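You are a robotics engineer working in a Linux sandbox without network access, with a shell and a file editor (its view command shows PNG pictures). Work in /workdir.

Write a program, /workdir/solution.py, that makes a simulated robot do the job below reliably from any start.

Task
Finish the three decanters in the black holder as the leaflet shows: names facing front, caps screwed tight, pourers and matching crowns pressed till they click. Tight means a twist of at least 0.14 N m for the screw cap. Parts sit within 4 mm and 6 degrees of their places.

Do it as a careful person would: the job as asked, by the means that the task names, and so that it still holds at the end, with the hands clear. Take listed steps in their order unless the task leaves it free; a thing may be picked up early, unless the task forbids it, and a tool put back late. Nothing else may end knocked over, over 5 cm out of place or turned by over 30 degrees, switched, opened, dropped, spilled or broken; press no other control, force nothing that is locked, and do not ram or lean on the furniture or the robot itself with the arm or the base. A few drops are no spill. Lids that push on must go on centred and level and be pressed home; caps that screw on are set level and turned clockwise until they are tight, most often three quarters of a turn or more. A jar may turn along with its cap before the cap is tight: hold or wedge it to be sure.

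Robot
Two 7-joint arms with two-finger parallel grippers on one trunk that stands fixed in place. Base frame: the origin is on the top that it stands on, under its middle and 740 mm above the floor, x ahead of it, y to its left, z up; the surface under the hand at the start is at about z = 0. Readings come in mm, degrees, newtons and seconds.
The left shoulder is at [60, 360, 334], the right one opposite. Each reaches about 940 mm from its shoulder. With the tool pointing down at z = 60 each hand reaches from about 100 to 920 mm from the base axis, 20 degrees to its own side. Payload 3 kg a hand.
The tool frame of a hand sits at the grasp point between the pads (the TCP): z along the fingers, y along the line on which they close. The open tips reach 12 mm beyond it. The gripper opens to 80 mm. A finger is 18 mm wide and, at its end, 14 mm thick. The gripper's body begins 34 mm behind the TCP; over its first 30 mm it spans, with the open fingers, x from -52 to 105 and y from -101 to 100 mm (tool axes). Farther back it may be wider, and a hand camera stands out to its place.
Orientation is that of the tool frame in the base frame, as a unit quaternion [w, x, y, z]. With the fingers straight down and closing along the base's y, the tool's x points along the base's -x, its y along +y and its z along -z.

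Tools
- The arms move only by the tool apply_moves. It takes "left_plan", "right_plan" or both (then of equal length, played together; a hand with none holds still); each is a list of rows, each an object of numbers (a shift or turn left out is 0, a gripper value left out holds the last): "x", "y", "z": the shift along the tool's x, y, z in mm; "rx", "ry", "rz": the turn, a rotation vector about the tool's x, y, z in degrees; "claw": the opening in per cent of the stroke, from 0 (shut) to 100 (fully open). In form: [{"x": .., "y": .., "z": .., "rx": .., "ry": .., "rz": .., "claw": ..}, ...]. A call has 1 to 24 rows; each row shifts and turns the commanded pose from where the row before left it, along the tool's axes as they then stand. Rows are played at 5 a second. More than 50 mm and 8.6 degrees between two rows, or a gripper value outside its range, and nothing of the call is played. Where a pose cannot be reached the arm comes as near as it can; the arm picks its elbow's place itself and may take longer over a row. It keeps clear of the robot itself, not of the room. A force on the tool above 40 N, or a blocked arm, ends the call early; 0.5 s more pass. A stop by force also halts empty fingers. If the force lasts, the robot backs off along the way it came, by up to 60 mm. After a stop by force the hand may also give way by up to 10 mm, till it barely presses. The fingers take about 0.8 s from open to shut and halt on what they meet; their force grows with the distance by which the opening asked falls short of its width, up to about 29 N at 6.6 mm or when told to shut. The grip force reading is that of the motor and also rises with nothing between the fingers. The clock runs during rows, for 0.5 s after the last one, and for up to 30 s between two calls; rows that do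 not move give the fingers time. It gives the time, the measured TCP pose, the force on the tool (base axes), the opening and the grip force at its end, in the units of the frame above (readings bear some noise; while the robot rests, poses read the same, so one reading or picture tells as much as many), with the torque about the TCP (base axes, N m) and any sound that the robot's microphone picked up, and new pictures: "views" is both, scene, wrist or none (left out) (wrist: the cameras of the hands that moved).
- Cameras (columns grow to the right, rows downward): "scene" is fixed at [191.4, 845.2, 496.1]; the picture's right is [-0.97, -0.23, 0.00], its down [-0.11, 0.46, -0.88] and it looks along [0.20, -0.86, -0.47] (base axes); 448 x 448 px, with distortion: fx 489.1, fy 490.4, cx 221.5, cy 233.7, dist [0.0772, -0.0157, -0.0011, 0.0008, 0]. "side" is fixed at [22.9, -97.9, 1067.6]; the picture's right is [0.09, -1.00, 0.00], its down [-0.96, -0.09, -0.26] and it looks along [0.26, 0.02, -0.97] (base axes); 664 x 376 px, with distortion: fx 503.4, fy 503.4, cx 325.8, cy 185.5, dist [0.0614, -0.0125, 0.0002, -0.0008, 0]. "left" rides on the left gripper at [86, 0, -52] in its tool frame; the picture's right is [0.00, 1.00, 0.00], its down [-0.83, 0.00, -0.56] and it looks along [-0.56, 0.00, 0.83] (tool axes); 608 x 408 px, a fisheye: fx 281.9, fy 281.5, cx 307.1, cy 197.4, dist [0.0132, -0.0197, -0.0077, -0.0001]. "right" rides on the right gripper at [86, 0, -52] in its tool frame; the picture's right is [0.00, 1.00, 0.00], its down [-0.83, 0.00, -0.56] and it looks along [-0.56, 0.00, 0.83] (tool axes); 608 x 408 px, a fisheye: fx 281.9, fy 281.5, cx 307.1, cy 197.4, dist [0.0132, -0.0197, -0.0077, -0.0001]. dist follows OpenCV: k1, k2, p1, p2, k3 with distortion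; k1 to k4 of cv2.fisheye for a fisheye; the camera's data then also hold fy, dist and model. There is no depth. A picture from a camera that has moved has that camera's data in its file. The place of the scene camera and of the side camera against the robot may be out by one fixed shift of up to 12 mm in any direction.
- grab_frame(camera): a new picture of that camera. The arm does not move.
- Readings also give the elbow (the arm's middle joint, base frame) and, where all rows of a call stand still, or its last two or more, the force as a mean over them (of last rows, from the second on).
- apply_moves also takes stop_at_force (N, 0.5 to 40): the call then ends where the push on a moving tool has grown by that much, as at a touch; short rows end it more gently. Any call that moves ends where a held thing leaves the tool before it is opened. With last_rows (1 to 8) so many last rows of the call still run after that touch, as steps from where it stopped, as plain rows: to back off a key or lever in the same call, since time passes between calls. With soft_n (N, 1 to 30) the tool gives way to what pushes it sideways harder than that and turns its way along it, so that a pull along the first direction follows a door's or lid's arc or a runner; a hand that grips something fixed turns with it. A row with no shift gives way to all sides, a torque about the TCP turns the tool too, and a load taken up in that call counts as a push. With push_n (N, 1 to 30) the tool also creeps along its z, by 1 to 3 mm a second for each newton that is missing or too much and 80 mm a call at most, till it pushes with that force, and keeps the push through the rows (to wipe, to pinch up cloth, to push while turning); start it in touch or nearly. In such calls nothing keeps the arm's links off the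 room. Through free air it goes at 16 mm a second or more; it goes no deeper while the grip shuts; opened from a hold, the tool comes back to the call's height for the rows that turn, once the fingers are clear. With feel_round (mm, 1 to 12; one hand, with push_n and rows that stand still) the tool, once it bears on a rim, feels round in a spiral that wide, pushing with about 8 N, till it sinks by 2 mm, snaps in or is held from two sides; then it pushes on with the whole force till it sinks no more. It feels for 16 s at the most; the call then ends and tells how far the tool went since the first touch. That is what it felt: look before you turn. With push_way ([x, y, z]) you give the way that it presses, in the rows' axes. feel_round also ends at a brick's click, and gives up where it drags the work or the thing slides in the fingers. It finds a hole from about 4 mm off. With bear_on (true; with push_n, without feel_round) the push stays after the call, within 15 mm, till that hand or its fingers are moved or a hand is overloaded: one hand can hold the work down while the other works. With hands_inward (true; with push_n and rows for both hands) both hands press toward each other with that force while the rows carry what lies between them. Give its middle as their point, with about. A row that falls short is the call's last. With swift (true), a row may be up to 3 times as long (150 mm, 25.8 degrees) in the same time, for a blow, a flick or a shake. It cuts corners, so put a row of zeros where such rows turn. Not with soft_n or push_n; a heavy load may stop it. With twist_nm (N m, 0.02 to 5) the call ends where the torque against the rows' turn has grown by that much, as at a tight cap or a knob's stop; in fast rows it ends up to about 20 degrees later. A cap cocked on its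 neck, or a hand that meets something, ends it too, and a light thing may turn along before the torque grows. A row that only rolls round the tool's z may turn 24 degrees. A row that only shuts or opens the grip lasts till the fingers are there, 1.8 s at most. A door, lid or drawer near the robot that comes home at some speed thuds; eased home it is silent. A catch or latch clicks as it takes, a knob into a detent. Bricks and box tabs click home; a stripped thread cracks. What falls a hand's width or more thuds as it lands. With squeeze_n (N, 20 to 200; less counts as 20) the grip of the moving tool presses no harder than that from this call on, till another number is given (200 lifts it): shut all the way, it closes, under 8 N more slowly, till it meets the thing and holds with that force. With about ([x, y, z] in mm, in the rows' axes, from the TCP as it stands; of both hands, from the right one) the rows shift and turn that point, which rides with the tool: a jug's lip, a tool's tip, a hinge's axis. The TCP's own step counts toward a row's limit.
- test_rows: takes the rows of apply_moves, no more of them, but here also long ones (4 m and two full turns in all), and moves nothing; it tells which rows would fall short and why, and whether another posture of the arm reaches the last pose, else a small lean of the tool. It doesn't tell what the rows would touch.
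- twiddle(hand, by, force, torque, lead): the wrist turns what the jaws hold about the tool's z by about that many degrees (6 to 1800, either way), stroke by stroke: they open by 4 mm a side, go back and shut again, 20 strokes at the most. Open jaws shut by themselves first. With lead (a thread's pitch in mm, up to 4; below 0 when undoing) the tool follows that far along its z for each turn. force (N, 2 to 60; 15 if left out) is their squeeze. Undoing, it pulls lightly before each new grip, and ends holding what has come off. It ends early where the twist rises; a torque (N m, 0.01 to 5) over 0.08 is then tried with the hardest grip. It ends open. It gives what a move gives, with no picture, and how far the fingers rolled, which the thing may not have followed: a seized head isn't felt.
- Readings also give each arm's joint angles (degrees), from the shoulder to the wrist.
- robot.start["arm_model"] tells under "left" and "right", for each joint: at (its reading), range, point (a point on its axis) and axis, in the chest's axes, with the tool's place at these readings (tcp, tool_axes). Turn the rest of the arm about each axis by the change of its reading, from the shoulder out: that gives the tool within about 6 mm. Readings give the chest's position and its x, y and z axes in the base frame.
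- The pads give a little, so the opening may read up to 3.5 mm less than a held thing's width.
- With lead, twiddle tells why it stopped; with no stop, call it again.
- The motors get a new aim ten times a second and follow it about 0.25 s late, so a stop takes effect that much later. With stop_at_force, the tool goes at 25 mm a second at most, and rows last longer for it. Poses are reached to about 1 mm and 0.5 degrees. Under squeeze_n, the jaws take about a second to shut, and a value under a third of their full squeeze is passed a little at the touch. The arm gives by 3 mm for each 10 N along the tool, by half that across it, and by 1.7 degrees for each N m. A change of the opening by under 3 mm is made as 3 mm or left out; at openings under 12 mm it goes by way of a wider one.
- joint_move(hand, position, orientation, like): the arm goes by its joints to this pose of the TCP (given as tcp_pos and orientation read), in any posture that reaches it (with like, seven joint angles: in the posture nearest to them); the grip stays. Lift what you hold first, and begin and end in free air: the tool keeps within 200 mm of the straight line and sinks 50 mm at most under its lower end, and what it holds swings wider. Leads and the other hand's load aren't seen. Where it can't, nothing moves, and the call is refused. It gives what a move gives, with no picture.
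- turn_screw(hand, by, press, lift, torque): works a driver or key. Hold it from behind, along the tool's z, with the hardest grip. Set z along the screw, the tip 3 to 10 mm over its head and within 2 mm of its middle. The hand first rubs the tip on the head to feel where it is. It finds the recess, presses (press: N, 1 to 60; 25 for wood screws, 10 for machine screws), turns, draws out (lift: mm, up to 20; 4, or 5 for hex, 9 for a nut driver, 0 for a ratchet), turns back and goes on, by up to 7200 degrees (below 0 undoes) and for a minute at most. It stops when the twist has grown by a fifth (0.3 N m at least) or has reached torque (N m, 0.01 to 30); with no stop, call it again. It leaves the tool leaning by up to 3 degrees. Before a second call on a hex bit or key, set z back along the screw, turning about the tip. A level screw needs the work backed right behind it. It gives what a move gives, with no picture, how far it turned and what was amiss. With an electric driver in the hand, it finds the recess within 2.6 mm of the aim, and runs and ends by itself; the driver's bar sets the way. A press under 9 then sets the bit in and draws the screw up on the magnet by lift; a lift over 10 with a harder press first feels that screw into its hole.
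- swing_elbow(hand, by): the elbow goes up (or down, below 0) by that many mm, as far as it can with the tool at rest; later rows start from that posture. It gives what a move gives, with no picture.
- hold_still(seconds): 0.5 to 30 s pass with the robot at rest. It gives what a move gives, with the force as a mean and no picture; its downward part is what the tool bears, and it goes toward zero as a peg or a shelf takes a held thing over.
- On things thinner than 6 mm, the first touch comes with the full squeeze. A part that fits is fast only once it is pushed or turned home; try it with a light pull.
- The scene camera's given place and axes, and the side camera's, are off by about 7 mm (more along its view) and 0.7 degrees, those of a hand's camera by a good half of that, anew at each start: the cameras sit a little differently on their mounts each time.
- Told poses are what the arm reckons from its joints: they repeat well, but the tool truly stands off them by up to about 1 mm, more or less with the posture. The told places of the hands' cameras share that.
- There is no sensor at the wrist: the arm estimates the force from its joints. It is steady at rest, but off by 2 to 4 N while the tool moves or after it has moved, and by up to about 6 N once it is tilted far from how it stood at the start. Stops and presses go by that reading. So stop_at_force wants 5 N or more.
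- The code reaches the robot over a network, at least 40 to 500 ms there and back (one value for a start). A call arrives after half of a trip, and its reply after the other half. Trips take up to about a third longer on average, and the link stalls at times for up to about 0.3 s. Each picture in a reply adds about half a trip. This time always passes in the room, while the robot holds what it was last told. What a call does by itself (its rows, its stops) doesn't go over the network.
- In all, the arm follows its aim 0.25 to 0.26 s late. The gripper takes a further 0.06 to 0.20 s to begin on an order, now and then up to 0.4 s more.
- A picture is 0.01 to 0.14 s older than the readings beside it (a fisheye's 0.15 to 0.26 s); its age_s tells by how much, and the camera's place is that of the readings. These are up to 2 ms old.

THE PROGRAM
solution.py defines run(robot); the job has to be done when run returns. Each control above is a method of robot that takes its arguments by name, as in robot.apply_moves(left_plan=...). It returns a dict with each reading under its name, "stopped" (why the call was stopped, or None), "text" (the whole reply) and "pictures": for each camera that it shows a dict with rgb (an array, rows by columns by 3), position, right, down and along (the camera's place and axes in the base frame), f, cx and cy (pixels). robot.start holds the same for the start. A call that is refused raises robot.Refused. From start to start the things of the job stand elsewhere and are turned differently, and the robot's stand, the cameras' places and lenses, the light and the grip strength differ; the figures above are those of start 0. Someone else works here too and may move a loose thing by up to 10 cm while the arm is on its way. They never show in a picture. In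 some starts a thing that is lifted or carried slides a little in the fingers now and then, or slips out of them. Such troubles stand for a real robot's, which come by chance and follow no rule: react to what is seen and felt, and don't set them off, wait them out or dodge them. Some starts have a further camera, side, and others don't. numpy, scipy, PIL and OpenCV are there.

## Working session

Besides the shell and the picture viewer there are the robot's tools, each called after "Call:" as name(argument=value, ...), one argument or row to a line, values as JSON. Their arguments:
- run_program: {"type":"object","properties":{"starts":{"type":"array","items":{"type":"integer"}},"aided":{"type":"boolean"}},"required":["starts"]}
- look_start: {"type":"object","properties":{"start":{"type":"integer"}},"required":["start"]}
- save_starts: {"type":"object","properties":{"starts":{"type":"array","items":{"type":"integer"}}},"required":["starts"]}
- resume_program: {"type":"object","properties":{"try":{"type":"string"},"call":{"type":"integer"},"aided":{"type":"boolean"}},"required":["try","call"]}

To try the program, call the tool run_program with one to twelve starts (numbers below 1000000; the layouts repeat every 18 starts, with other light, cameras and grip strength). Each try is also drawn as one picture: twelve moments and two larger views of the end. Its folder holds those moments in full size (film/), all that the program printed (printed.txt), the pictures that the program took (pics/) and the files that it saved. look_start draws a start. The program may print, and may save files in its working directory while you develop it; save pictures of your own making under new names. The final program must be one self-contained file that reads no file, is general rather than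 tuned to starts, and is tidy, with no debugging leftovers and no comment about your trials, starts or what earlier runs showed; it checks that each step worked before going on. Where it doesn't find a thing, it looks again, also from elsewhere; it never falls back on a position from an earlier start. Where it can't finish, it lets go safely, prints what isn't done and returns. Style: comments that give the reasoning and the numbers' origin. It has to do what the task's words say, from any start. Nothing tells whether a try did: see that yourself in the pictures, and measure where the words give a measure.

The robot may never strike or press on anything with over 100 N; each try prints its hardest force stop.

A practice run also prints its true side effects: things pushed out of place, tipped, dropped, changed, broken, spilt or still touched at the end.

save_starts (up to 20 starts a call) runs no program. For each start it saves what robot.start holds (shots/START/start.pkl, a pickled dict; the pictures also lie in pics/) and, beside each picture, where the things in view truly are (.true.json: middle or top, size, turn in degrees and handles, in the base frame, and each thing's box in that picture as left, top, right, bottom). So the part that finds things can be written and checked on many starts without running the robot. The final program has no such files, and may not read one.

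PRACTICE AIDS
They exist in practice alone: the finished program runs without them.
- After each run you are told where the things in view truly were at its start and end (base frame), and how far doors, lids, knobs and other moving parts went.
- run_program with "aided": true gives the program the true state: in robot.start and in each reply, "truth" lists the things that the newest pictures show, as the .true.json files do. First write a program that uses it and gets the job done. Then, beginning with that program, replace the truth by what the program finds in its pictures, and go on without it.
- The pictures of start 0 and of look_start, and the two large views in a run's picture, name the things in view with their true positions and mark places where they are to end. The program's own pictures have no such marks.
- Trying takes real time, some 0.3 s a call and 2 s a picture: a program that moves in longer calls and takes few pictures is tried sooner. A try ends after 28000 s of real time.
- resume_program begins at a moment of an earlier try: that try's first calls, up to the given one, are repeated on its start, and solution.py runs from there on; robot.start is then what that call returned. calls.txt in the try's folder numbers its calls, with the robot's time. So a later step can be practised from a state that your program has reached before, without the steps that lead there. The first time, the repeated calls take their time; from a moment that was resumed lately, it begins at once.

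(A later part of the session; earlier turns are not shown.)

```bash
cd /workdir && cat src/b_arm.py
```

```text
# ---------------------------------------------------------------------- arms

# The hand in tool axes. The outer sizes are the data sheet's; pictures of the hand show that
# only a narrow spine (camera in front, a small block behind) stands out from the flat body.
HAND_BOXES = [((-27, 27), (-103, 103), (-112, -34)),
              ((-53, 108), (-18, 18), (-95, -42)),
              ((-55, 55), (-90, 90), (-148, -108))]
HAND_SKIN = np.vstack([skin(*b, step=16) for b in HAND_BOXES])
TIP = 12   # the finger tips reach this far beyond the TCP


def finger_boxes(opening):
    """Slim tips and thicker roots."""
    return [((-half, half), (side * opening / 2, side * (opening / 2 + thick)), zs)
            for side in (1, -1) for half, thick, zs in ((9.5, 15, (-8, TIP)), (11, 27, (-34, -8)))]


def finger_skin(opening):
    return np.vstack([skin(*b, step=7) for b in finger_boxes(opening)])


def angle_about(axis, u, v):
    """The turn about the axis that takes u towards v."""
    return np.degrees(np.arctan2((v @ (CROSS @ axis) * u).sum(-1), (u * v).sum(-1) - (u @ axis) * (v @ axis)))


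def two_turns(a, b, u, v, sign):
    """The angles about the square axes b, then a, that take u to v; sign picks one of two."""
    along_a, along_b = v @ a, u @ b
    across = sign * np.sqrt((v * v).sum(-1) - along_a ** 2 - along_b ** 2)
    between = along_a[..., None] * a + along_b[..., None] * b + across[..., None] * (CROSS @ a @ b)
    return angle_about(a, between, v), angle_about(b, u, between)


class Chain:
    """One arm's kinematics, from the model that the robot gives."""

    def __init__(self, start, side):
        model = start['arm_model'][side]
        chest = frame(start['chest position'], np.array(start['chest axes']).T)
        self.zero, self.range = np.array(model['at']), np.array(model['range'])
        self.range[3, 1] -= 5   # with the elbow bent all the way, the wrist meets the arm's own column
        self.points = carried(chest, np.array(model['point']))
        self.axes = unit(np.array(model['axis']) @ chest[:3, :3].T)
        self.tool = chest @ frame(model['tcp'], np.array(model['tool_axes']).T)

    def forward(self, joints):
        """The tool's pose, and a point and the direction of each joint's axis."""
        moved, points, axes = np.eye(4), [], []
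        for point, axis, angle in zip(self.points, self.axes, joints - self.zero):
            points.append(carried(moved, point))
            axes.append(moved[:3, :3] @ axis)
            turn = spin(axis, angle)
            moved = moved @ frame(point - turn @ point, turn)
        return moved @ self.tool, points, axes

    def links(self, joints):
        """Balls (middles, radii) that cover the arm from the shoulder to the wrist."""
        tool, p, a = self.forward(joints)
        forearm = a[4] * ((p[3] - p[4]) @ a[4])
        balls = [(p[0] + (p[2] - p[0]) * s, 68) for s in (0.35, 0.65, 0.95)]
        balls += [(p[4] + forearm * s, 60) for s in (0.85, 0.65)]
        balls += [(carried(tool, -back * Z), 52) for back in (165, 210, 250)]
        for side in (1, -1):
            balls += [(p[0] + side * 55 * a[1], 72), (p[3] + side * 50 * a[3], 65), (p[4] + side * 62 * a[5], 60),
                      (p[4] + forearm * 0.2 + side * 55 * a[5], 55),
                      (p[4] + forearm * 0.45 + side * 30 * a[5], 55)]
        return np.array([b[0] for b in balls]), np.array([b[1] for b in balls], float)

    def postures(self, pose, last):
        """All joint settings that reach a pose, for some settings of the last joint.

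        With the last joint given, the wrist's place fixes the elbow's bend; the two wrist
        joints and the three shoulder joints then follow, each group in two ways.
        """
        axes, (shoulder, elbow, wrist) = self.axes, self.points[[0, 3, 4]]
        last = last - self.zero[6]
        moved = pose @ inverse(self.tool)
        turn = moved[:3, :3] @ spin(axes[6], -last)
        reach = carried(moved, self.points[6]) + turn @ (wrist - self.points[6]) - shoulder
        upper, lower = shoulder - elbow, wrist - elbow
        found = []
        with np.errstate(invalid='ignore'):
            bend = np.arccos((upper @ upper + lower @ lower - (reach ** 2).sum(1))
                             / (2 * np.linalg.norm(upper) * np.linalg.norm(lower)))
            d4 = angle_about(axes[3], lower, upper) % 360 - np.degrees(bend)
            unbend = spin(axes[3], -d4)
            for wrist_way in (1, -1):
                d5, d6 = two_turns(axes[4], axes[5], -np.einsum('nij,ni->nj', turn, reach),
                                   unbend @ upper - lower, wrist_way)
                rest = turn @ spin(axes[5], -d6) @ spin(axes[4], -d5) @ unbend
                for shoulder_way in (1, -1):
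                    d1, d2 = two_turns(axes[0], axes[1], np.broadcast_to(axes[2], reach.shape),
                                       rest @ axes[2], shoulder_way)
                    d3 = angle_about(axes[2], axes[3],
                                     spin(axes[1], -d2) @ spin(axes[0], -d1) @ rest @ axes[3])
                    found.append(np.c_[d1, d2, d3, d4, d5, d6, last])
        centre = self.range.mean(1)
        found = (np.vstack(found) + self.zero - centre + 180) % 360 - 180 + centre
        return found[self.play(found).min(1) > 3]

    def play(self, joints):
        """How far each joint is from the nearer end of its range."""
        return np.minimum(joints - self.range[:, 0], self.range[:, 1] - joints)

    def strain(self, joints):
        """Low for an upright elbow, an untwisted wrist and joints well inside their ranges.

        From such a posture straight moves leave the elbow where it is; near a joint's end, or
        at full stretch, the robot swings the elbow sideways to get on.
        """
        joints = np.atleast_2d(joints)
        cramped = (np.clip(1 - self.play(joints) / 22, 0, 1) ** 2).sum(1)
        stretched = np.clip(1 - joints[:, 3] / 70, 0, 1) ** 2
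        return 6 * cramped + 20 * stretched + (joints[:, 2] / 70) ** 2 + (joints[:, 4] / 50) ** 2

    def easiest(self, pose, near=None):
        """The least strained posture for a pose, close to another if one is given; or None."""
        last = np.arange(*self.range[6], 3.0)
        for _ in range(2):   # coarse, then fine: with the upper arm upright, a little changes much
            found = self.postures(pose, last)
            if not len(found):
                return None
            cost = self.strain(found) + (0 if near is None else (((found - near) / 40) ** 2).sum(1))
            best = found[np.argmin(cost)]
            last = best[6] + np.linspace(-3, 3, 41)
        return best


class Arm:
    """One arm: its latest readings and the ways it moves."""

    def __init__(self, robot, side):
        self.robot, self.side = robot, side
        self.chain = Chain(robot.start, side)
        self.outward = np.sign(self.chain.points[0, 1])
        self.heard = ''
        self.opening = 80        # what the fingers were last opened to
        self.held = None         # the part in the fingers
        self.hold = None         # and its pose in tool axes
        self.barred = []         # postures that it failed to get to
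        self.note(robot.start)
        self.aim = self.pose     # the commanded pose, on which rows build

        # The camera's pose in tool axes. Pictures are placed by the tool's pose, like the moves.
        picture = robot.start['pictures'][side]
        self.mount = inverse(self.pose) @ frame(picture['position'],
                                                np.c_[picture['right'], picture['down'], picture['along']])

        # The arm's foot and column stay where they are. The robot keeps 20 mm off the foot's rear block.
        shoulder = self.chain.points[0]
        self.base = Thing('base', 'pale', frame(shoulder * [1, 1, 0]), [
            box((-150, 22), (-96, 96), (0, 22)), box((-175, 0), (-100, 100), (0, 130)),
            lathe((75, 0), (68, 150), (66, 380), sides=16)])
        # While the other arm works, this one rests high up.
        tool = frame(shoulder + [380, 0, 450], tool_turn(0, 40))
        self.rest = self.chain.easiest(tool)
        balls = [middle + 1.02 * radius * FACETS for middle, radius in zip(*self.chain.links(self.rest))]
        self.resting = Thing('arm', pieces=balls + [carried(tool, box(*b)) for b in HAND_BOXES + finger_boxes(80)])

    @property
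    def at_rest(self):
        return np.abs(self.joints - self.rest).max() < 2

    def note(self, reply):
        w, x, y, z = reply[f'{self.side}_orientation']
        self.pose = frame(reply[f'{self.side}_tcp_pos'], Rotation.from_quat([x, y, z, w]).as_matrix())
        self.joints = np.array(reply[f'{self.side}_joint angles'], float)
        self.force = np.array(reply[f'{self.side}_contact_force'], float)  #DBG
        self.width = reply[f'{self.side}_gripper_width']
        self.stopped = reply.get('stopped')
        self.heard += f' {reply.get("heard") or ""}'
        if self.held:
            self.held.pose = self.pose @ self.hold

    def call(self, control, **arguments):
        try:
            reply = getattr(self.robot, control)(**arguments)
        except self.robot.Refused as refusal:
            raise Refusal(f'{control} was refused: {refusal}') from None
        self.note(reply)
        trace_call(self, control, arguments, reply)  #DBG
        if self.held and (self.width < 6 or 'left the tool' in (self.stopped or '')):
            lost, self.held, self.aim = self.held, None, self.pose
            raise Slipped(lost)
        return reply

    def play(self, rows, **options):
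        return self.call('apply_moves', **{f'{self.side}_plan': rows}, **options)

    def rows_to(self, goal, step):
        """Equal rows along the straight line from the commanded pose (8.6 degrees is the limit)."""
        shift = goal[:3, 3] - self.aim[:3, 3]
        turn = turn_vector(self.aim[:3, :3].T @ goal[:3, :3])
        count = int(np.ceil(max(np.linalg.norm(shift) / step, np.linalg.norm(turn) / 8, 1)))
        axes, rows = self.aim[:3, :3], []
        for _ in range(count):
            row = np.r_[shift @ axes, turn] / count
            rows.append(dict(zip(('x', 'y', 'z', 'rx', 'ry', 'rz'), row.tolist())))
            axes = axes @ Rotation.from_rotvec(row[3:], degrees=True).as_matrix()
        return rows

    def glide(self, goal, step=40, **options):
        """Move straight to a pose. False if a touch or anything else ended the move early."""
        rows = self.rows_to(goal, step)
        for first in range(0, len(rows), 24):
            reply = self.play(rows[first:first + 24], **options)
            if self.stopped or any('out of reach' in key for key in reply):
                self.aim = self.pose
                return False
        self.aim = goal
        return True

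    def assume(self, joints):
        """Go by the joints to a posture. False if the arm was stopped."""
        goal = self.chain.forward(joints)[0]
        x, y, z, w = Rotation.from_matrix(goal[:3, :3]).as_quat().tolist()
        self.call('joint_move', hand=self.side, position=goal[:3, 3].tolist(),
                  orientation=[w, x, y, z], like=joints.tolist())
        self.aim = self.pose if self.stopped else goal
        return not self.stopped

    def swing(self, joints):
        """One leg of a way. If the robot refuses it, or meets something and goes back, its end is barred."""
        start = self.joints
        try:
            arrived = self.assume(joints)
        except Refusal:
            self.barred.append(joints)
            raise
        if not arrived:
            self.barred.append(joints)
            self.assume(start)
            raise Setback(f'the {self.side} arm met something on its way')

    def shuns(self, joints):
        """Whether a posture is close to a barred one; the way to rest is always worth another try."""
        return any(np.abs(joints - barred).max() < 8 < np.abs(joints - self.rest).max() for barred in self.barred)

    def jaws(self, opening):
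        self.opening = opening or self.opening
        self.play([{'claw': opening / 0.8}])   # the stroke is 80 mm

    def look(self):
        """A picture from the hand's camera, after a rest longer than the picture's age."""
        self.call('hold_still', seconds=0.5)
        reply = self.robot.grab_frame(camera=self.side)
        trace_view(self, reply)  #DBG
        return View(reply['pictures'][self.side], self)
```

```bash
cd /workdir && cat src/c_vision.py
```

```text
# -------------------------------------------------------------------- vision

# How strongly a pixel has each colour. The channels are scaled so that the table is (1, 1, 1).
TONES = {
    'red': lambda r, g, b: np.minimum(r - g, r + b - 2 * g) / 2,
    'green': lambda r, g, b: g - np.maximum(r, b),
    'blue': lambda r, g, b: (b - np.maximum(r, g)) / 2,
    'gold': lambda r, g, b: np.minimum(r, g) - b + np.clip(g - 1.3, 0, 0.4),   # it may glare
    'wood': lambda r, g, b: np.minimum(r - b, 2 * b - 0.8 * r),                # far less vivid than gold
    'pale': lambda r, g, b: np.min([2 * b - r - g, 3 * np.minimum(r, g) - 2.1 * b, g - 0.42], 0),
    'black': lambda r, g, b: 1 - (r + g + b) / 3,
}
# A pixel counts as having a colour if its tone passes this share of its brightness.
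SHARES = {'red': 0.15, 'green': 0.2, 'blue': 0.15, 'gold': 0.3, 'wood': 0.28, 'pale': 0.1, 'black': 1.0}


class View:
    """One picture from a hand's fisheye camera."""

    def __init__(self, picture, arm):
        self.arm, self.tool, self.raw = arm, arm.pose, picture['rgb']
        self.focal = np.array([picture['f'], picture['fy']])
        self.centre = np.array([picture['cx'], picture['cy']])
        self.angles = np.linspace(0, 1.25, 500)
        self.radii = self.angles * np.polyval([*picture['dist'][3::-1], 1], self.angles ** 2)
        self.light = np.median(self.raw, axis=2)   # the middle channel fades most in a hollow
        self.tones = {}

        # The picture ends at a circle, and the hand's fingers and body hide a part of it.
        rows, columns = self.raw.shape[:2]
        pixels = np.mgrid[1:columns:3, 1:rows:3].T
        rays = self.rays(pixels.reshape(-1, 2))
        hand = Thing('hand', pose=arm.pose, pieces=[box(*b) for b in HAND_BOXES[:1] + finger_boxes(arm.width)])
        free = np.isinf(hand.crossed(self.eye, self.eye + rays, 1.5)).all(0) & (rays @ self.camera[:3, 2] > 0.53)
        self.free = cv2.resize(free.reshape(pixels.shape[:2]).astype(np.uint8), (columns, rows),
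                               interpolation=cv2.INTER_NEAREST) > 0
        self.free[:3] = self.free[-3:] = self.free[:, :3] = self.free[:, -3:] = False

        # Exposure and colour cast vary: most of what lies below the hand is table.
        below = self.raw[1::3, 1::3].reshape(-1, 3)[free & (rays[:, 2] < -0.6)].astype(np.float32) + 1
        light = below.mean(1)
        table = below[(light > 0.6 * np.percentile(light, 75)) & (below.min(1) > 0.5 * below.max(1))]
        self.white = np.median(table / table.mean(1, keepdims=True), axis=0) * np.median(table.mean(1))

    @property
    def camera(self):
        return self.tool @ self.arm.mount

    @property
    def eye(self):
        return self.camera[:3, 3]

    def project(self, points, camera=None):
        local = carried(inverse(self.camera if camera is None else camera), points)
        across = np.hypot(local[..., 0], local[..., 1]) + 1e-9
        radius = np.interp(np.arctan2(across, local[..., 2]), self.angles, self.radii)
        return self.centre + self.focal * local[..., :2] * (radius / across)[..., None]

    def rays(self, pixels):
        flat = (pixels - self.centre) / self.focal
        angle = np.interp(np.linalg.norm(flat, axis=-1), self.radii, self.angles)[..., None]
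        return np.concatenate([unit(flat) * np.sin(angle), np.cos(angle)], -1) @ self.camera[:3, :3].T

    def tone(self, colour):
        """The colour's strength in each pixel, and whether it is enough to count."""
        if colour not in self.tones:
            rgb = cv2.GaussianBlur(self.raw / self.white.astype(np.float32), (0, 0), 0.6)
            tone = TONES[colour](*np.moveaxis(rgb, 2, 0))
            self.tones[colour] = tone, tone > SHARES[colour] * np.clip(rgb.mean(2), 0.3, 1.0)
        return self.tones[colour]

    @staticmethod
    def sample(image, pixels, smooth=0):
        return ndimage.map_coordinates(image, [pixels[..., 1], pixels[..., 0]], order=smooth, mode='nearest')

    def first_hit(self, points, things):
        """Where the lines from the eye (0) through the points (1) first meet a thing; inf if never."""
        first = np.full(len(points), np.inf)
        for thing in things:
            towards = thing.middle - self.eye
            if (np.linalg.norm(np.cross(unit(points - self.eye), towards), axis=1) < thing.size + 3).any():
                first = np.minimum(first, thing.crossed(self.eye, points, 1.5).min(0))
        return first

    def shows(self, points, others=()):
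        """Which points are in the picture and hidden neither by the hand nor by other things."""
        return self.sample(self.free, self.project(points)) & (self.first_hit(points, others) > 1)

    def outline(self, thing, others=(), rings=()):
        """Visible points on a thing's outline, their pixels, and the outward normals there.

        If `rings` on its surface are given, they count too, and so do all its inner outlines.
        """
        ahead = unit(thing.middle - self.eye)
        right = unit(np.cross(ahead, [0.31, 0.57, 0.76]))   # any direction off the line of sight
        axes = np.array([right, np.cross(ahead, right), ahead])
        points, tangents = [], []
        for index, piece in enumerate([*thing.pieces[:TRACED.get(thing.kind)], *rings]):
            corners = carried(thing.pose, piece)
            local = (corners - self.eye) @ axes.T
            flat = (local[:, :2] / np.maximum(local[:, 2:], 1) * self.focal).astype(np.float32)
            loop = cv2.convexHull(flat, returnPoints=False)[:, 0]
            loop = np.r_[loop, loop[0]]
            run = np.r_[0, np.cumsum(np.linalg.norm(np.diff(flat[loop], axis=0), axis=1))]
            marks = np.linspace(0, run[-1], int(np.clip(run[-1] / 3, 24, 200)), endpoint=False)
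            on = np.stack([np.interp(marks, run, corners[loop, k]) for k in range(3)], 1)
            along = np.diff(corners[loop], axis=0)[np.searchsorted(run, marks, 'right') - 1]
            if rings:
                clear = (thing.crossed(self.eye, on, -0.7) > 1).all(0)
            else:
                clear = np.isinf(np.delete(thing.crossed(self.eye, on, 0.7), index, axis=0)).all(0)
            points.append(on[clear])
            tangents.append(unit(along[clear]))
        points, tangents = np.vstack(points), np.vstack(tangents)
        seen = self.shows(points, others)
        pixels = self.project(points[seen])
        along = unit(self.project(points[seen] + 0.1 * tangents[seen]) - pixels)
        return points[seen], pixels, np.c_[along[:, 1], -along[:, 0]]

    def edges(self, thing, others, reach):
        """Where the thing really ends, within `reach` pixels of its expected outline.

        The cameras smear colour over a few pixels but keep brightness sharp. So the colour has
        to fade across an edge, and the step in brightness then places it. A pourer takes on
        the colour of what is near it, so it goes by brightness alone, its inner edges too.
        Returns outline points, edge pixels, normals and weights.
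        """
        grey = thing.kind == 'pourer'
        points, pixels, normals = self.outline(thing, others, POURER_RINGS if grey else ())
        steps = np.arange(-reach - 3, reach + 3.1, 0.5)
        line = pixels[:, None] + steps[:, None] * normals[:, None]
        sideways = np.c_[-normals[:, 1], normals[:, 0]][:, None]
        tone, dark = (np.mean([self.sample(self.tone(colour)[0], line + k * sideways, 1) for k in (-1, 0, 1)], 0)
                      for colour in (thing.colour, 'black'))
        fall, contrast = (ndimage.gaussian_filter1d(profile, 1.0, axis=1, order=1)[:, 5:-5]
                          for profile in (-tone, dark))
        fades = 2 if grey else np.clip(np.minimum(tone[:, :-10], tone[:, :-10] - tone[:, 10:]) / 0.1, 0, 1)
        strength = np.abs(contrast) + (0 if grey else np.maximum(fall, 0))
        trust = strength * fades * self.sample(self.free, line[:, 10:]) * np.exp(-0.3 * (steps[5:-5] / reach) ** 2)
        peaks = (strength[:, 1:-1] >= strength[:, :-2]) & (strength[:, 1:-1] > strength[:, 2:])
        best = np.argmax(trust[:, 1:-1] * peaks, axis=1) + 1
        each = np.arange(len(best))
        before, peak, after = (strength[each, best + k] for k in (-1, 0, 1))
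        offset = steps[best + 5] + 0.25 * (before - after) / np.minimum(before - 2 * peak + after, -1e-6)
        weight = np.clip(trust[each, best] / 0.06, 0, 1) * peaks[each, best - 1]
        good = weight > 0.15
        return points[good], (pixels + offset[:, None] * normals)[good], normals[good], weight[good]


# Only a decanter's body is coloured; its neck is clear glass.
TRACED = {'decanter': 1}


def fit(thing, views, sway, others=(), reaches=(6, 3, 2), pivot=None, mounts=()):
    """Move a thing until its outline lies on the edges in the views.

    `sway` says how far it may plausibly be off, along and about the axes of the pivot, or
    its own (0: not at all). The camera mounts of the arms in `mounts` are adjusted along with
    it. The last unknown is a swelling of the whole outline, as blur and glare cause it.
    Returns the number of edge points that agree with the result to within a pixel.
    """
    pivot = thing.pose if pivot is None else pivot
    within, mounted = inverse(pivot) @ thing.pose, [arm.mount for arm in mounts]
    scale = np.r_[sway, [6, 6, 6, 1, 1, 1] * len(mounts), 0.4].astype(float)
    state, loose = np.zeros(len(scale)), np.flatnonzero(scale)

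    def apply(values):
        thing.pose = pivot @ nudge(values[:6]) @ within
        for k, arm in enumerate(mounts):
            arm.mount = mounted[k] @ nudge(values[6 * k + 6:6 * k + 12])

    def misses(values):
        apply(values)
        return np.concatenate([((view.project(carried(thing.pose, points)) - pixels) * normals).sum(1)
                               for view, points, pixels, normals in found]) - values[-1]

    for reach in reaches:
        found, trust = [], []
        for view in views:
            points, pixels, normals, weight = view.edges(thing, others, reach)
            found.append((view, carried(inverse(thing.pose), points), pixels, normals))
            trust.append(weight)
        miss = misses(state)
        slopes = np.stack([(misses(state + 0.02 * np.eye(len(state))[k]) - miss) / 0.02 for k in loose], 1)
        step = np.zeros(len(loose))
        for spread in np.geomspace(reach, max(0.4, reach / 6), 6):   # ever less heed for stray edges
            weight = np.concatenate(trust) / (1 + ((miss + slopes @ step) / spread) ** 2)
            step = -np.linalg.solve(slopes.T * weight @ slopes + np.diag(scale[loose] ** -2),
                                    slopes.T @ (weight * miss) + state[loose] / scale[loose] ** 2)
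        state[loose] += step
        miss = misses(state)
    thing.miss = miss; thing.bias = state[-1]  #DBG
    thing.found = found  #DBG
    return int((np.abs(miss) < 1).sum())


# The table as a map with 4 mm cells, over all that the arms reach.
MAP = np.stack(np.meshgrid(np.arange(-40, 700, 4.0), np.arange(-640, 660, 4.0), indexing='ij'), -1)


def find_slab(views, colour, height, inner, outer, yaws):
    """The best pose for a coloured rectangle on the table, and how well it matches (up to 1).

    `inner` and `outer` are (x from, x to, half width): the colour is in the first and
    not in the rest of the second.
    """
    points = np.dstack([MAP, np.full(MAP.shape[:2], height)])
    votes, counts = np.zeros(MAP.shape[:2]), 1e-3
    for view in views:
        pixels = view.project(points)
        seen = view.sample(view.free, pixels)
        votes, counts = votes + (view.sample(view.tone(colour)[1], pixels) & seen), counts + seen
    share = (votes / counts).astype(np.float32)
    cells = np.stack(np.meshgrid(*[np.arange(-260, 261, 4.0)] * 2, indexing='ij'), -1)
    best = (-1, None)
    for yaw in yaws:
        x, y = np.moveaxis(cells @ spin(Z, yaw)[:2, :2], 2, 0)
        within, around = ((x > a) & (x < b) & (np.abs(y) < half) for a, b, half in (inner, outer))
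        around &= ~within
        match = cv2.filter2D(share, -1, within / within.sum() - around / around.sum(),
                             borderType=cv2.BORDER_REPLICATE)
        if match.max() > best[0]:
            best = (match.max(), frame([*MAP.reshape(-1, 2)[match.argmax()], 0], spin(Z, yaw)))
    return best[1], float(best[0])


def likeness(thing, views, others=()):
    """How well the thing's colour fills its outline and stops there: 1 at best, None if unseen."""
    scores, weights = [], []
    for view in views:
        points, pixels, normals = view.outline(thing, others)
        if thing.kind == 'pourer':   # its foot may be in the shade
            head = (points - thing.pose[:3, 3]) @ thing.pose[:3, 2] > 10.5
            points, pixels, normals = points[head], pixels[head], normals[head]
        middle, range_ = view.project(thing.middle), np.linalg.norm(thing.middle - view.eye)
        if len(points) < 10 or np.linalg.norm(normals.mean(0)) > 0.7:   # only one side shows
            continue
        has = view.tone(thing.colour)[1]
        inward = (0.17,) if thing.kind == 'collar' else (0.17, 0.4)     # a collar is a ring
        inside = np.mean([view.sample(has, pixels + (middle - pixels) * f) for f in inward])
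        beside = pixels + normals * (2 + 3 * view.focal[0] / range_)
        alike = [other for other in others if other.colour == thing.colour]
        bare = np.isinf(view.first_hit(view.eye + view.rays(beside), alike))
        scores.append(inside - (view.sample(has, beside) & bare).sum() / max(bare.sum(), 1))
        weights.append(len(points) / range_)
    return float(np.average(scores, weights=weights)) if scores else None


def blob_spots(thing, views, others):
    """Places on the table where a patch of the thing's colour and about its size was seen."""
    spots = []
    height = thing.middle[2]
    alike = [other for other in others if other.colour == thing.colour]
    for view in views:
        mask = (view.tone(thing.colour)[1] & view.free).astype(np.uint8)
        mask[rows, columns] = np.isinf(view.first_hit(view.eye + view.rays(np.c_[columns, rows]), alike))
        _, _, stats, centres = cv2.connectedComponentsWithStats(mask)
        for area, ray in zip(stats[1:, cv2.CC_STAT_AREA], view.rays(centres[1:])):
            range_ = (height - view.eye[2]) / min(ray[2], -1e-3)
            spot = (view.eye + range_ * ray)[:2]
            share = area / (np.pi * (thing.size * view.focal[0] / range_) ** 2)
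            if 0.12 < share < 1.5 and (spot > MAP[0, 0]).all() and (spot < MAP[-1, -1]).all():
                spots.append(spot)
    groups = []
    for spot in spots:
        group = next((g for g in groups if np.linalg.norm(g[0] - spot) < 0.4 * thing.size), None)
        if group is None:
            groups.append([spot])
        else:
            group.append(spot)
    return [np.median(group, axis=0) for group in groups]


def settle(thing, views, others, yaws=(0, 30, 60)):
    """Fit a standing thing from afar; a square one from several turns, of which the best is kept."""
    square, start, tries = thing.kind == 'decanter', thing.pose, []
    for yaw in yaws if square else (0,):
        thing.pose = start @ frame(turn=spin(Z, yaw))
        tries.append((fit(thing, views, (15, 15, 0, 0, 0, 20 * square), others, (14, 8, 4, 2)), thing.pose))
    thing.pose = max(tries, key=lambda pair: pair[0])[1]


def silhouette_test(part, view, others):
    """A function that counts the pixels of a part's colour in its silhouette, less those without.

    Openings are dark and so left out: they tell the ends apart. A decanter's neck is pale.
    The count is given as a share of the area of a ball round the part.
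    """
    radius = part.size * view.focal[0] / np.linalg.norm(part.middle - view.eye)
    step = min(radius / 25, 2)
    ticks = np.arange(-2.2 * radius, 2.2 * radius, step)
    pixels = view.project(part.middle) + np.stack(np.meshgrid(ticks, ticks), -1).reshape(-1, 2)
    ahead = view.eye + view.rays(pixels) * (np.linalg.norm(part.middle - view.eye) - part.size / 2)
    colours = [part.colour if index < TRACED.get(part.kind, 9) else 'pale' for index in range(len(part.pieces))]
    light = view.sample(view.light, pixels, 1)
    gains = {}
    for colour in set(colours):
        alike = [other for other in others if other.colour == colour]
        counts = view.shows(ahead, others) & np.isinf(view.first_hit(ahead, alike))
        has = view.sample(view.tone(colour)[1], pixels) & counts
        if part.kind == 'decanter':   # its labels break up the colour
            has = ndimage.binary_closing(has.reshape(len(ticks), -1), iterations=4).ravel()
        elif has.any():
            has &= light > 0.55 * np.percentile(light[has], 70)
        gains[colour] = (counts * (2.0 * has - 1)).reshape(len(ticks), -1) * step ** 2 / (np.pi * radius ** 2)

    def count(pose):
        canvas = np.zeros((len(ticks), len(ticks)), np.uint8)
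        eye = carried(inverse(pose), view.eye)
        facing = [rim for rim in MOUTHS[part.kind] if (eye[2] - rim[0, 2]) * (rim[0, 2] - part.heart[2]) > 0]
        layers = [(piece, list(gains).index(colour) + 1) for piece, colour in zip(part.pieces, colours)]
        for points, label in layers[::-1] + [(rim, 0) for rim in facing]:
            cells = (view.project(carried(pose, points)) - pixels[0]) / step
            cv2.fillConvexPoly(canvas, cv2.convexHull((16 * cells).astype(np.int32)), label, shift=4)
        return sum(gain[canvas == label].sum() for label, gain in enumerate(gains.values(), 1))
    return count


def mouth_evidence(part, views, others):
    """Above 0 if a cap's or crown's mouth is where its pose has it, below 0 if at the other end.

    The open end is at most half as bright as its rim, the closed one at least 0.6 times.
    """
    evidence, mouth = 0.0, MOUTHS[part.kind][0][0, 0]
    for view, (height, way) in itertools.product(views, ((0, -1), (2 * part.heart[2] - 1, 1))):
        rim = carried(part.pose, lathe((mouth + 2, height)))
        disc = carried(part.pose, lathe((0.35 * mouth, height), (0.7 * mouth, height)))
        if way * unit(view.eye - rim.mean(0)) @ part.pose[:3, 2] > 0.2 and view.shows(rim, others).all():
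            inner, outer = (np.median(view.sample(view.light, view.project(ring), 1)) for ring in (disc, rim))
            evidence += way * np.clip((inner / (outer + 1) - 0.55) / 0.25, -1, 1)
    return evidence


def locate(part, views, others):
    """Find the pose of a part near its present place, whichever way it has fallen."""
    tests = [silhouette_test(part, view, others) for view in views if view.shows(part.middle[None])[0]]
    square = part.kind == 'decanter'   # only then does the roll about its axis matter

    def pose(values):
        x, y, height, slant, yaw, *roll = values   # nothing that it could lie on is higher than the holder
        return part.resting((x, y), spin(Z, yaw) @ spin(Y, slant) @ spin(Z, sum(roll)), min(abs(height), 30))

    def misfit(values):   # of two like poses, the one that rests on the table is the likelier
        return 0.002 * min(abs(values[2]), 10) - sum(test(pose(values)) for test in tests) / max(len(tests), 1)

    def improved(values, shift, turn, rounds):
        steps = np.diag([shift] * 3 + [turn] * (len(values) - 3))
        return optimize.minimize(misfit, values, method='Nelder-Mead', options={
            'initial_simplex': [values, *(values + steps)], 'maxfev': rounds, 'xatol': 0.3, 'fatol': 0.001}).x

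    rough = improved(np.r_[part.middle[:2], 0, 45, 0], 0.4 * part.size, 50, 100)
    angles = [(0, 90, 180), range(0, 360, 30), (0, 45)] if square else [range(0, 181, 30), range(0, 360, 30)]
    turns = [turn for turn in itertools.product(*angles) if turn[0] % 180 or sum(turn[1:]) < 90]
    starts = sorted((np.r_[rough[:3], turn] for turn in turns), key=misfit)[:10]
    best = min((improved(start, 0.15 * part.size, 15, 100) for start in starts), key=misfit)
    part.pose = pose(best)
    if (part.kind in ('cap', 'crown') and mouth_evidence(part, views, others) < 0
            or part.kind == 'collar' and tilt(part.pose) > 90):   # a collar's two ends are alike
        best[3] += 180
    best = improved(best, 1.5, 6, 150)
    part.pose = pose(best)
    part.misfit = misfit(best); part.vals = best  #DBG
    if part.kind == 'pourer':
        # When it stands, its shaded foot has the table's colour and is missing from the silhouette.
        # Its edges tell: an upright pose then has twice as many of them, and otherwise fewer.
        upright = Thing(part.kind, part.colour, part.resting(best[:2], np.eye(3)))
        fallen = fit(part, views, (0.5, 0.5, 0.3, 2, 2, 2), others, (4, 3, 2), frame(part.middle))
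        if fit(upright, views, (3, 3, 0, 0, 0, 0), others, (8, 4, 2)) > 1.3 * fallen:
            part.pose = upright.pose


def search(kind, colour, views, others, place):
    """Things of a kind on the table, as (likeness, thing); `place` is settle or locate."""
    found = []
    for spot in blob_spots(Thing(kind, colour), views, others):
        thing = Thing(kind, colour, frame([*spot, 0]))
        if clearance(thing.middle[None], 0, others) > 0 and (likeness(thing, views, others) or 0) > 0.05:
            place(thing, views, others)
            found.append((likeness(thing, views, others) or 0, thing))
    return found


def name_evidence(decanter, views, others):
    """Above 0 if the name is on the decanter's x faces, below 0 if on its y faces; 1 is ample.

    The name runs in gold down the middle of two opposite faces. From 39 to 55 mm above the
    foot the other two are plain. The strips beside the name show the bare glass for comparison.
    """
    evidence = 0.0
    for view, quarter in itertools.product(views, range(4)):
        face = decanter.pose @ frame(turn=spin(Z, 90 * quarter))
        strips = [carried(face, box([26], across, np.arange(39, 56, 2)))
                  for across in (np.arange(-7, 8, 2), (-18, -16, 16, 18))]
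        sight = view.eye - strips[0].mean(0)
        facing = unit(sight) @ face[:3, 0]
        if facing < 0.25 or not view.shows(np.vstack(strips), others).all():
            continue
        tone, has = view.tone(decanter.colour)
        middle, bare = (view.project(strip) for strip in strips)
        if view.sample(has, bare).mean() > 0.8:
            kept = view.sample(tone, middle, 1).mean() / view.sample(tone, bare, 1).mean()
            named = np.clip((0.77 - kept) / 0.2, -1, 1)
            decanter.log = getattr(decanter, 'log', []) + [(quarter, round(float(kept), 2), round(float(facing), 2))]  #DBG
            evidence += named * (-1) ** quarter * facing * 400 / max(np.linalg.norm(sight), 250)
    return evidence
```

```bash
cd /workdir && cat src/d_room.py
```

```text
# ---------------------------------------------------------------------- room

COLOURS = ('red', 'blue', 'green')   # the leaflet's order of the decanters, from left to right
NEEDED = ([(kind, colour) for kind in ('decanter', 'crown') for colour in COLOURS]
          + 3 * [('collar', 'gold'), ('pourer', 'pale'), ('cap', 'gold')])
LIKELY = 0.5    # a part scores 0.7 or more in likeness, other patches of colour 0.4 at most
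GONE = 0.3      # a part scores 0.45 even in a poor view, the bare place 0.2 at most
MARGIN = 18     # kept all round the arm on its way
# The holder is screwed to the bench. Seen from it, in x, y and z: the wall behind, the one on
# the right, and the equipment on the next bench to the left.
SURROUNDINGS = [((455, 500), (-900, 900), (0, 1500)), ((-600, 500), (-650, -600), (0, 1500)),
                ((70, 500), (670, 1200), (0, 330))]
SAFE_HEIGHT = 410   # with the TCP this high the hand passes over everything, the leaflet too


class Room:
    """Where everything is, how to get an arm past it, and how to look for what is missing."""

    def __init__(self, robot):
        self.arms = [Arm(robot, side) for side in ('left', 'right')]
        self.table = fixture((-300, 1000), (-1000, 1000), (-50, 0))
        self.mast = Thing('mast', 'pale', pieces=[box((-60, 88), (-30, 30), (0, 105)), lathe((55, 0), (55, 60)),
                                                  lathe((32, 0), (32, 1100))])
        # Till the holder tells better, the wall on the right is taken to be close by.
        wall = min(-540, carried(self.arms[1].pose, HAND_SKIN)[:, 1].min() - MARGIN)
        self.walls = [fixture((-300, 800), (wall - 50, wall), (0, 1500))]
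        self.unknown = [fixture((220, 800), (-700, 700), (0, 290))]   # not yet looked at
        self.holder = self.rack = self.leaflet = None
        self.loose = []
        self.last_seen = []   # where parts were that have gone since
        self.in_turn = None   # the kind of part that is being put on
        self.stacks = {colour: [] for colour in COLOURS}   # what stands in each pocket

    def things(self, but=None):
        """All that may be in the way of a hand or of a look."""
        mounted = [part for stack in self.stacks.values() for part in stack]
        every = [self.holder, self.rack, self.leaflet, self.mast, *self.walls, *self.loose, *mounted]
        every += [thing for arm in self.arms for thing in (arm.base, arm.held)]
        return [thing for thing in every if thing and thing is not but]

    def pocket(self, colour):
        """The pose of a decanter in its pocket; its x faces, with the name, look to front and back."""
        return self.holder.pose @ frame((0, POCKET_PITCH * (1 - COLOURS.index(colour)), STEPS['decanter'].home))

    def seat(self, colour, height):
        """An upright pose on the axis of a colour's decanter, or of its empty pocket."""
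        stack = self.stacks[colour]
        at = carried(stack[0].pose, 130 * Z) if stack else self.pocket(colour)[:3, 3]
        return frame((at[0], at[1], height), self.pocket(colour)[:3, :3])

    # ---- moving

    def obstacles(self, arm, but=None):
        """The other arm counts as resting, since it is sent there before this one moves."""
        things = [thing for thing in self.things(but) if thing is not arm.held]
        return things + self.unknown + [self.table] + [other.resting for other in self.arms if other is not arm]

    @staticmethod
    def link_gap(arm, joints, things):
        """The balls round the links are generous by about 10 mm."""
        return 10 + clearance(*arm.chain.links(joints), [thing for thing in things if thing is not arm.base])

    @staticmethod
    def legs(arm, start, end, hold):
        """Cut a move into legs short enough for joint_move to go directly; an upright load stays so."""
        count = int(np.ceil((np.abs(end - start) / [45, 45, 45, 45, 45, 45, 95]).max()))
        way = list(np.linspace(start, end, max(count, 1) + 1))
        upright = hold is not None and all(tilt(arm.chain.forward(joints)[0] @ hold) < 10 for joints in (start, end))
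        for k in range(1, count if upright else 0):
            tool = arm.chain.forward(way[k])[0]
            load = tool @ hold
            if tilt(load) > 5:
                tool[:3, :3] = spin(unit(np.cross(load[:3, 2], Z)), tilt(load)) @ tool[:3, :3]
                level = arm.chain.easiest(tool, way[k])
                way[k] = way[k] if level is None else level
        return way

    def route(self, arm, start, goal, load=None, hold=None):
        """A short, low and clear way between two postures, as a list of postures; or None.

        If the direct way is blocked, it leads through poses over its ends and in between. The
        shortest chain of these is checked, and links that fail are struck out one by one.
        """
        things = self.obstacles(arm, load)
        points = [HAND_SKIN, finger_skin(STEPS[load.kind].width if load else 80)]
        if load:
            points += [carried(hold, skin(*np.c_[piece.min(0), piece.max(0)], step=13)) for piece in load.pieces]
        points = np.vstack(points)

        def gap(joints):
            tool = arm.chain.forward(joints)[0]
            return tool, clearance(carried(tool, points), 0, things, self.link_gap(arm, joints, things))

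        def clear(joints):
            tool, room = gap(joints)   # over its two ends a way can't be roomier than they are
            return room >= min(MARGIN, *(least - 0.3 * abs(least) - 1 + 0.2 * apart(tool, end) for end, least in ends))

        @lru_cache(maxsize=None)
        def link(i, j):
            way = self.legs(arm, nodes[i], nodes[j], hold)
            if any(map(arm.shuns, way[1:])):
                return None
            checks = np.vstack([np.linspace(a, b, int(np.abs((b - a) / [2, 2, 3, 2, 4, 4, 8]).max()) + 2)[1:]
                                for a, b in zip(way, way[1:])])
            return way[1:] if all(clear(joints) for first in (2, 0, 3, 1) for joints in checks[first::4]) else None

        nodes, ends = [start, goal], [gap(start), gap(goal)]
        if link(0, 1) or arm.shuns(goal):
            return link(0, 1)
        for joints, (tool, _), (far, _) in zip((start, goal), ends, ends[::-1]):
            poses = [raised(tool, up) for up in (35, 70, 110, 150, 200, 270)]
            for share, height in itertools.product((0.25, 0.55), (130, 200, 250, 300, 350, SAFE_HEIGHT)):
                x, y = tool[:2, 3] + share * (far - tool)[:2, 3]
                poses.append(frame((max(x, 200 + 180 * share), y, height), tool[:3, :3]))
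            postures = [arm.chain.easiest(pose, joints) for pose in poses]
            nodes += [posture for posture in postures if posture is not None and clear(posture)]
        heights = np.array([arm.chain.forward(joints)[0][2, 3] for joints in nodes])
        lengths = np.linalg.norm((np.array(nodes)[:, None] - nodes) * [1, 1, 1, 1, 0.5, 0.5, 0.3], axis=2)
        lengths = 10 + lengths * (1 + (heights[:, None] + heights) / 600)
        while True:
            before = dijkstra(lengths, indices=0, return_predecessors=True)[1]
            if before[1] < 0:
                return None
            chain = [1]
            while chain[0] != 0:
                chain.insert(0, before[chain[0]])
            blocked = next((pair for pair in zip(chain, chain[1:]) if not link(*pair)), None)
            if blocked is None:
                return [joints for pair in zip(chain, chain[1:]) for joints in link(*pair)]
            lengths[blocked] = lengths[blocked[::-1]] = np.inf

    def travel(self, arm, goal):
        for mover, posture in [(other, other.rest) for other in self.arms if other is not arm] + [(arm, goal)]:
            if np.abs(mover.joints - posture).max() < 2:
                continue
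            way = self.route(mover, mover.joints, posture, mover.held, mover.hold if mover.held else None)
            if way is None:
                raise Setback(f'the {mover.side} arm has no clear way')
            for joints in way:
                mover.swing(joints)

    # ---- looking

    def look_from(self, pose, arms):
        """A list with the view from a tool pose; it is empty if no arm gets there with ease.

        No hand goes behind the robot, where no camera has looked.
        """
        options = [(arm, arm.chain.easiest(pose)) for arm in arms if not arm.held and pose[0, 3] > 0]
        options = [(arm.chain.strain(joints)[0], arm, joints) for arm, joints in options if joints is not None]
        for strain, arm, joints in sorted(options, key=lambda option: option[0] + 1.5 * option[1].at_rest):
            things, hand = self.obstacles(arm), carried(pose, np.vstack([HAND_SKIN, finger_skin(80)]))
            room = clearance(hand, 0, things, self.link_gap(arm, joints, things))
            if strain < 4 and room > MARGIN and self.route(arm, arm.joints, joints):
                with suppress(Refusal):
                    self.travel(arm, joints)
                    return [arm.look()]
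        return []

    def look_round(self, spot, headings, height=270, part=None):
        """Views of a place on the table, or of a part there; the camera's axis is 34 degrees off the tool's.

        Where no hand gets, or the part would be hidden, a view from nearby or from higher up will do.
        """
        views = []
        for yaw in headings:
            for up, turn, lean in itertools.product((0, 70, 140), (0, 25, -25), (0, -20, 15)):
                tool = frame(turn=tool_turn(yaw + turn, lean))
                offset, sight = (tool @ self.arms[0].mount)[:3, [3, 2]].T
                eye = np.r_[spot[:2], 0] + sight * (height + up + offset[2]) / sight[2]
                if part and any((other.crossed(eye, part.middle[None], 0) < 1).any() for other in self.things(part)):
                    continue
                view = self.look_from(frame(eye - offset) @ tool, self.arms)
                views += view
                if view:
                    break
        return views

    def find_fixture(self, kind, colour, views, height, inner, outer, yaws):
        """The holder, rack or leaflet, by its colour and footprint; they match by 0.5 or more."""
        for spot in ((300, 0), (300, -300), (500, 0), (300, 300), None):
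            pose, match = find_slab(views, colour, height, inner, outer, yaws)
            if match > 0.35:
                return Thing(kind, colour, pose)
            if spot:
                views += self.look_round(spot, (0, 90, -90), SAFE_HEIGHT)
        raise Setback(f'the {kind} is not to be seen')

    def survey(self):
        """Find everything, and calibrate both hand cameras on the holder."""
        for arm in self.arms:
            arm.glide(raised(arm.aim, max(SAFE_HEIGHT - arm.aim[2, 3], 1)))
        views = []
        for arm in self.arms:   # three views from above cover each arm's half of the table
            for x, y, lean in ((400, 330, -25), (330, 170, -30), (330, 0, 0)):
                views += self.look_from(frame((x, y * arm.outward, SAFE_HEIGHT), tool_turn(0, lean)), [arm])
        self.holder = self.find_fixture('holder', 'black', views, 15, (-42, 42, 184), (-70, 70, 212), range(-90, 90, 3))
        self.leaflet = self.find_fixture('leaflet', 'pale', views, 0, (0, 40, 210), (-40, 40, 250), range(-30, 31, 2))
        self.leaflet.pose = self.leaflet.pose @ frame(turn=spin(Y, LEAFLET_LEAN))
        self.walls = [fixture(*spans, self.holder.pose) for spans in SURROUNDINGS]
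        self.unknown = [fixture((100, 800), (-700, 700), (0, 140))]   # no part is taller

        # Only the last joint turns between these views, which parts the camera's error from the holder's place.
        for arm in reversed(self.arms):
            for yaw in (30, -60, -150, -240):
                views += self.look_from(frame(self.holder.pose[:3, 3] + [15, 0, 230], tool_turn(yaw * arm.outward)), [arm])
        fit(self.holder, views, (10, 10, 0, 0, 0, 3), reaches=(12, 8, 5, 3, 2, 2), mounts=self.arms)

        self.rack = self.find_fixture('rack', 'wood', views, 14, (-22, 22, 85), (-42, 42, 105), range(-90, 90, 3))
        fit(self.rack, views, (6, 6, 0, 0, 0, 3), self.things(self.rack))
        self.check_places(views)
        self.take_stock(views)
        self.unknown = []
        self.look_for_missing()

    def missing(self):
        missing = list(NEEDED)
        for thing in self.things():
            if (thing.kind, thing.colour) in missing:
                missing.remove((thing.kind, thing.colour))
        return missing

    def lose(self, part):
        self.loose.remove(part)
        self.last_seen.append(part.middle)

    def strike_out(self, views, reach=250):
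        """Forget the loose parts that the views show to be gone from their places."""
        for part in list(self.loose):
            near = [view for view in views if apart(view.tool, part.pose) < reach]
            score = likeness(part, near, self.things(part))
            if score is not None and score < GONE:
                dbg(f'struck out {part} {score:.2f}', part)  #DBG
                self.lose(part)

    def lacks(self, part):
        """Whether such a part is missing, and its place not taken by another."""
        return ((part.kind, part.colour) in self.missing()
                and all(np.linalg.norm(part.middle - other.middle) > 0.8 * part.size for other in self.loose))

    def check_places(self, views):
        """Add the pourers in the rack, and missing parts that have dropped onto a seat."""
        parts = [Thing('pourer', 'pale', self.rack.pose @ frame((0, slot * RACK_PITCH, 2))) for slot in (-1, 0, 1)]
        for (kind, colour), pocket in itertools.product(sorted(set(self.missing())), COLOURS):
            if self.in_turn == kind and len(self.stacks[pocket]) == list(STEPS).index(kind):
                parts.append(Thing(kind, colour, self.seat(pocket, STEPS[kind].rest)))
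        for part in parts:
            if self.lacks(part) and (likeness(part, views, self.things()) or 0) > 0.6:   # a bare neck gets to 0.5
                self.loose.append(part)
                dbg(f'in place {part} {likeness(part, views, self.things(part)):.2f}', part)  #DBG

    def search(self, kinds, views, place):
        """Candidates for the missing parts of some kinds, the likeliest first."""
        found = [pair for kind, colour in sorted(set(self.missing())) if kind in kinds
                 for pair in search(kind, colour, views, self.things(), place)]
        dbg(f'search {[(str(part), round(score, 2), part.middle.round().tolist()) for score, part in found]}')  #DBG
        return [part for score, part in sorted(found, key=lambda pair: -pair[0]) if score > LIKELY]

    def take_stock(self, views):
        """Add the parts that stand on the table. The tall ones come first, as they hide others."""
        for kinds in (('decanter',), ('crown',), ('cap', 'collar')):
            known = len(self.loose)
            for part in self.search(kinds, views, settle):
                if self.lacks(part) and clearance(np.r_[part.middle[:2], 5][None], 0, self.things()) > 5:
                    self.loose.append(part)
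            for part in self.loose[known:]:
                if part.kind == 'decanter':   # once more, now that it is known which hides which
                    settle(part, views, self.things(part), (-12, 0, 12))
                    self.read_name(part, views)
                dbg(f'found {part} named {part.named:.1f}', part)  #DBG

    def examine(self, part):
        """Look at a part from close by, to see if it is there and how it stands or lies."""
        self.loose.append(part)
        views = self.look_round(part.middle, (45, 135, 225, 315), 140 + 0.7 * part.size, part)
        others = self.things(part)
        locate(part, views, others)
        if not part.fallen and part.pose[2, 3] < 4:
            part.pose = part.resting(part.middle[:2], spin(Z, heading(part.pose[:3, 1])))
            if part.kind == 'decanter':
                settle(part, views, others, (-6, 0, 6))
                part.named = 0.0
                self.read_name(part, views)
        dbg(f'examined {part} in {len(views)} views: tilt {tilt(part.pose):.0f} az {heading(part.pose[:3, 2]):.0f} like {likeness(part, views, others)}', part)  #DBG
        if (likeness(part, views, others) or 0) < LIKELY:
            self.lose(part)
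        self.strike_out(views)

    def read_name(self, decanter, views):
        """Add to what is known of the name's faces, and turn the pose so that they are its x faces."""
        evidence = decanter.named + name_evidence(decanter, views, self.things(decanter))
        if evidence < 0:
            decanter.pose = decanter.pose @ frame(turn=spin(Z, 90))
        decanter.named = abs(evidence)

    def look_for_missing(self):
        """Look round where parts were last seen, then all over the table, till nothing is missing."""
        spots = self.last_seen[::-1]
        first = spots[0][:2] if spots else np.array([300, 0])
        spots += sorted(itertools.product((170, 420), (0, -220, 220, -440, 440)),
                        key=lambda spot: np.linalg.norm(first - spot))
        for spot in spots:
            if not self.missing():
                break
            views = self.look_round(spot, (0, 120, 240))
            self.strike_out(views, reach=300)
            self.check_places(views)
            for part in self.search(STEPS, views, locate):
                if self.lacks(part):
                    self.examine(part)
        self.last_seen = []
```

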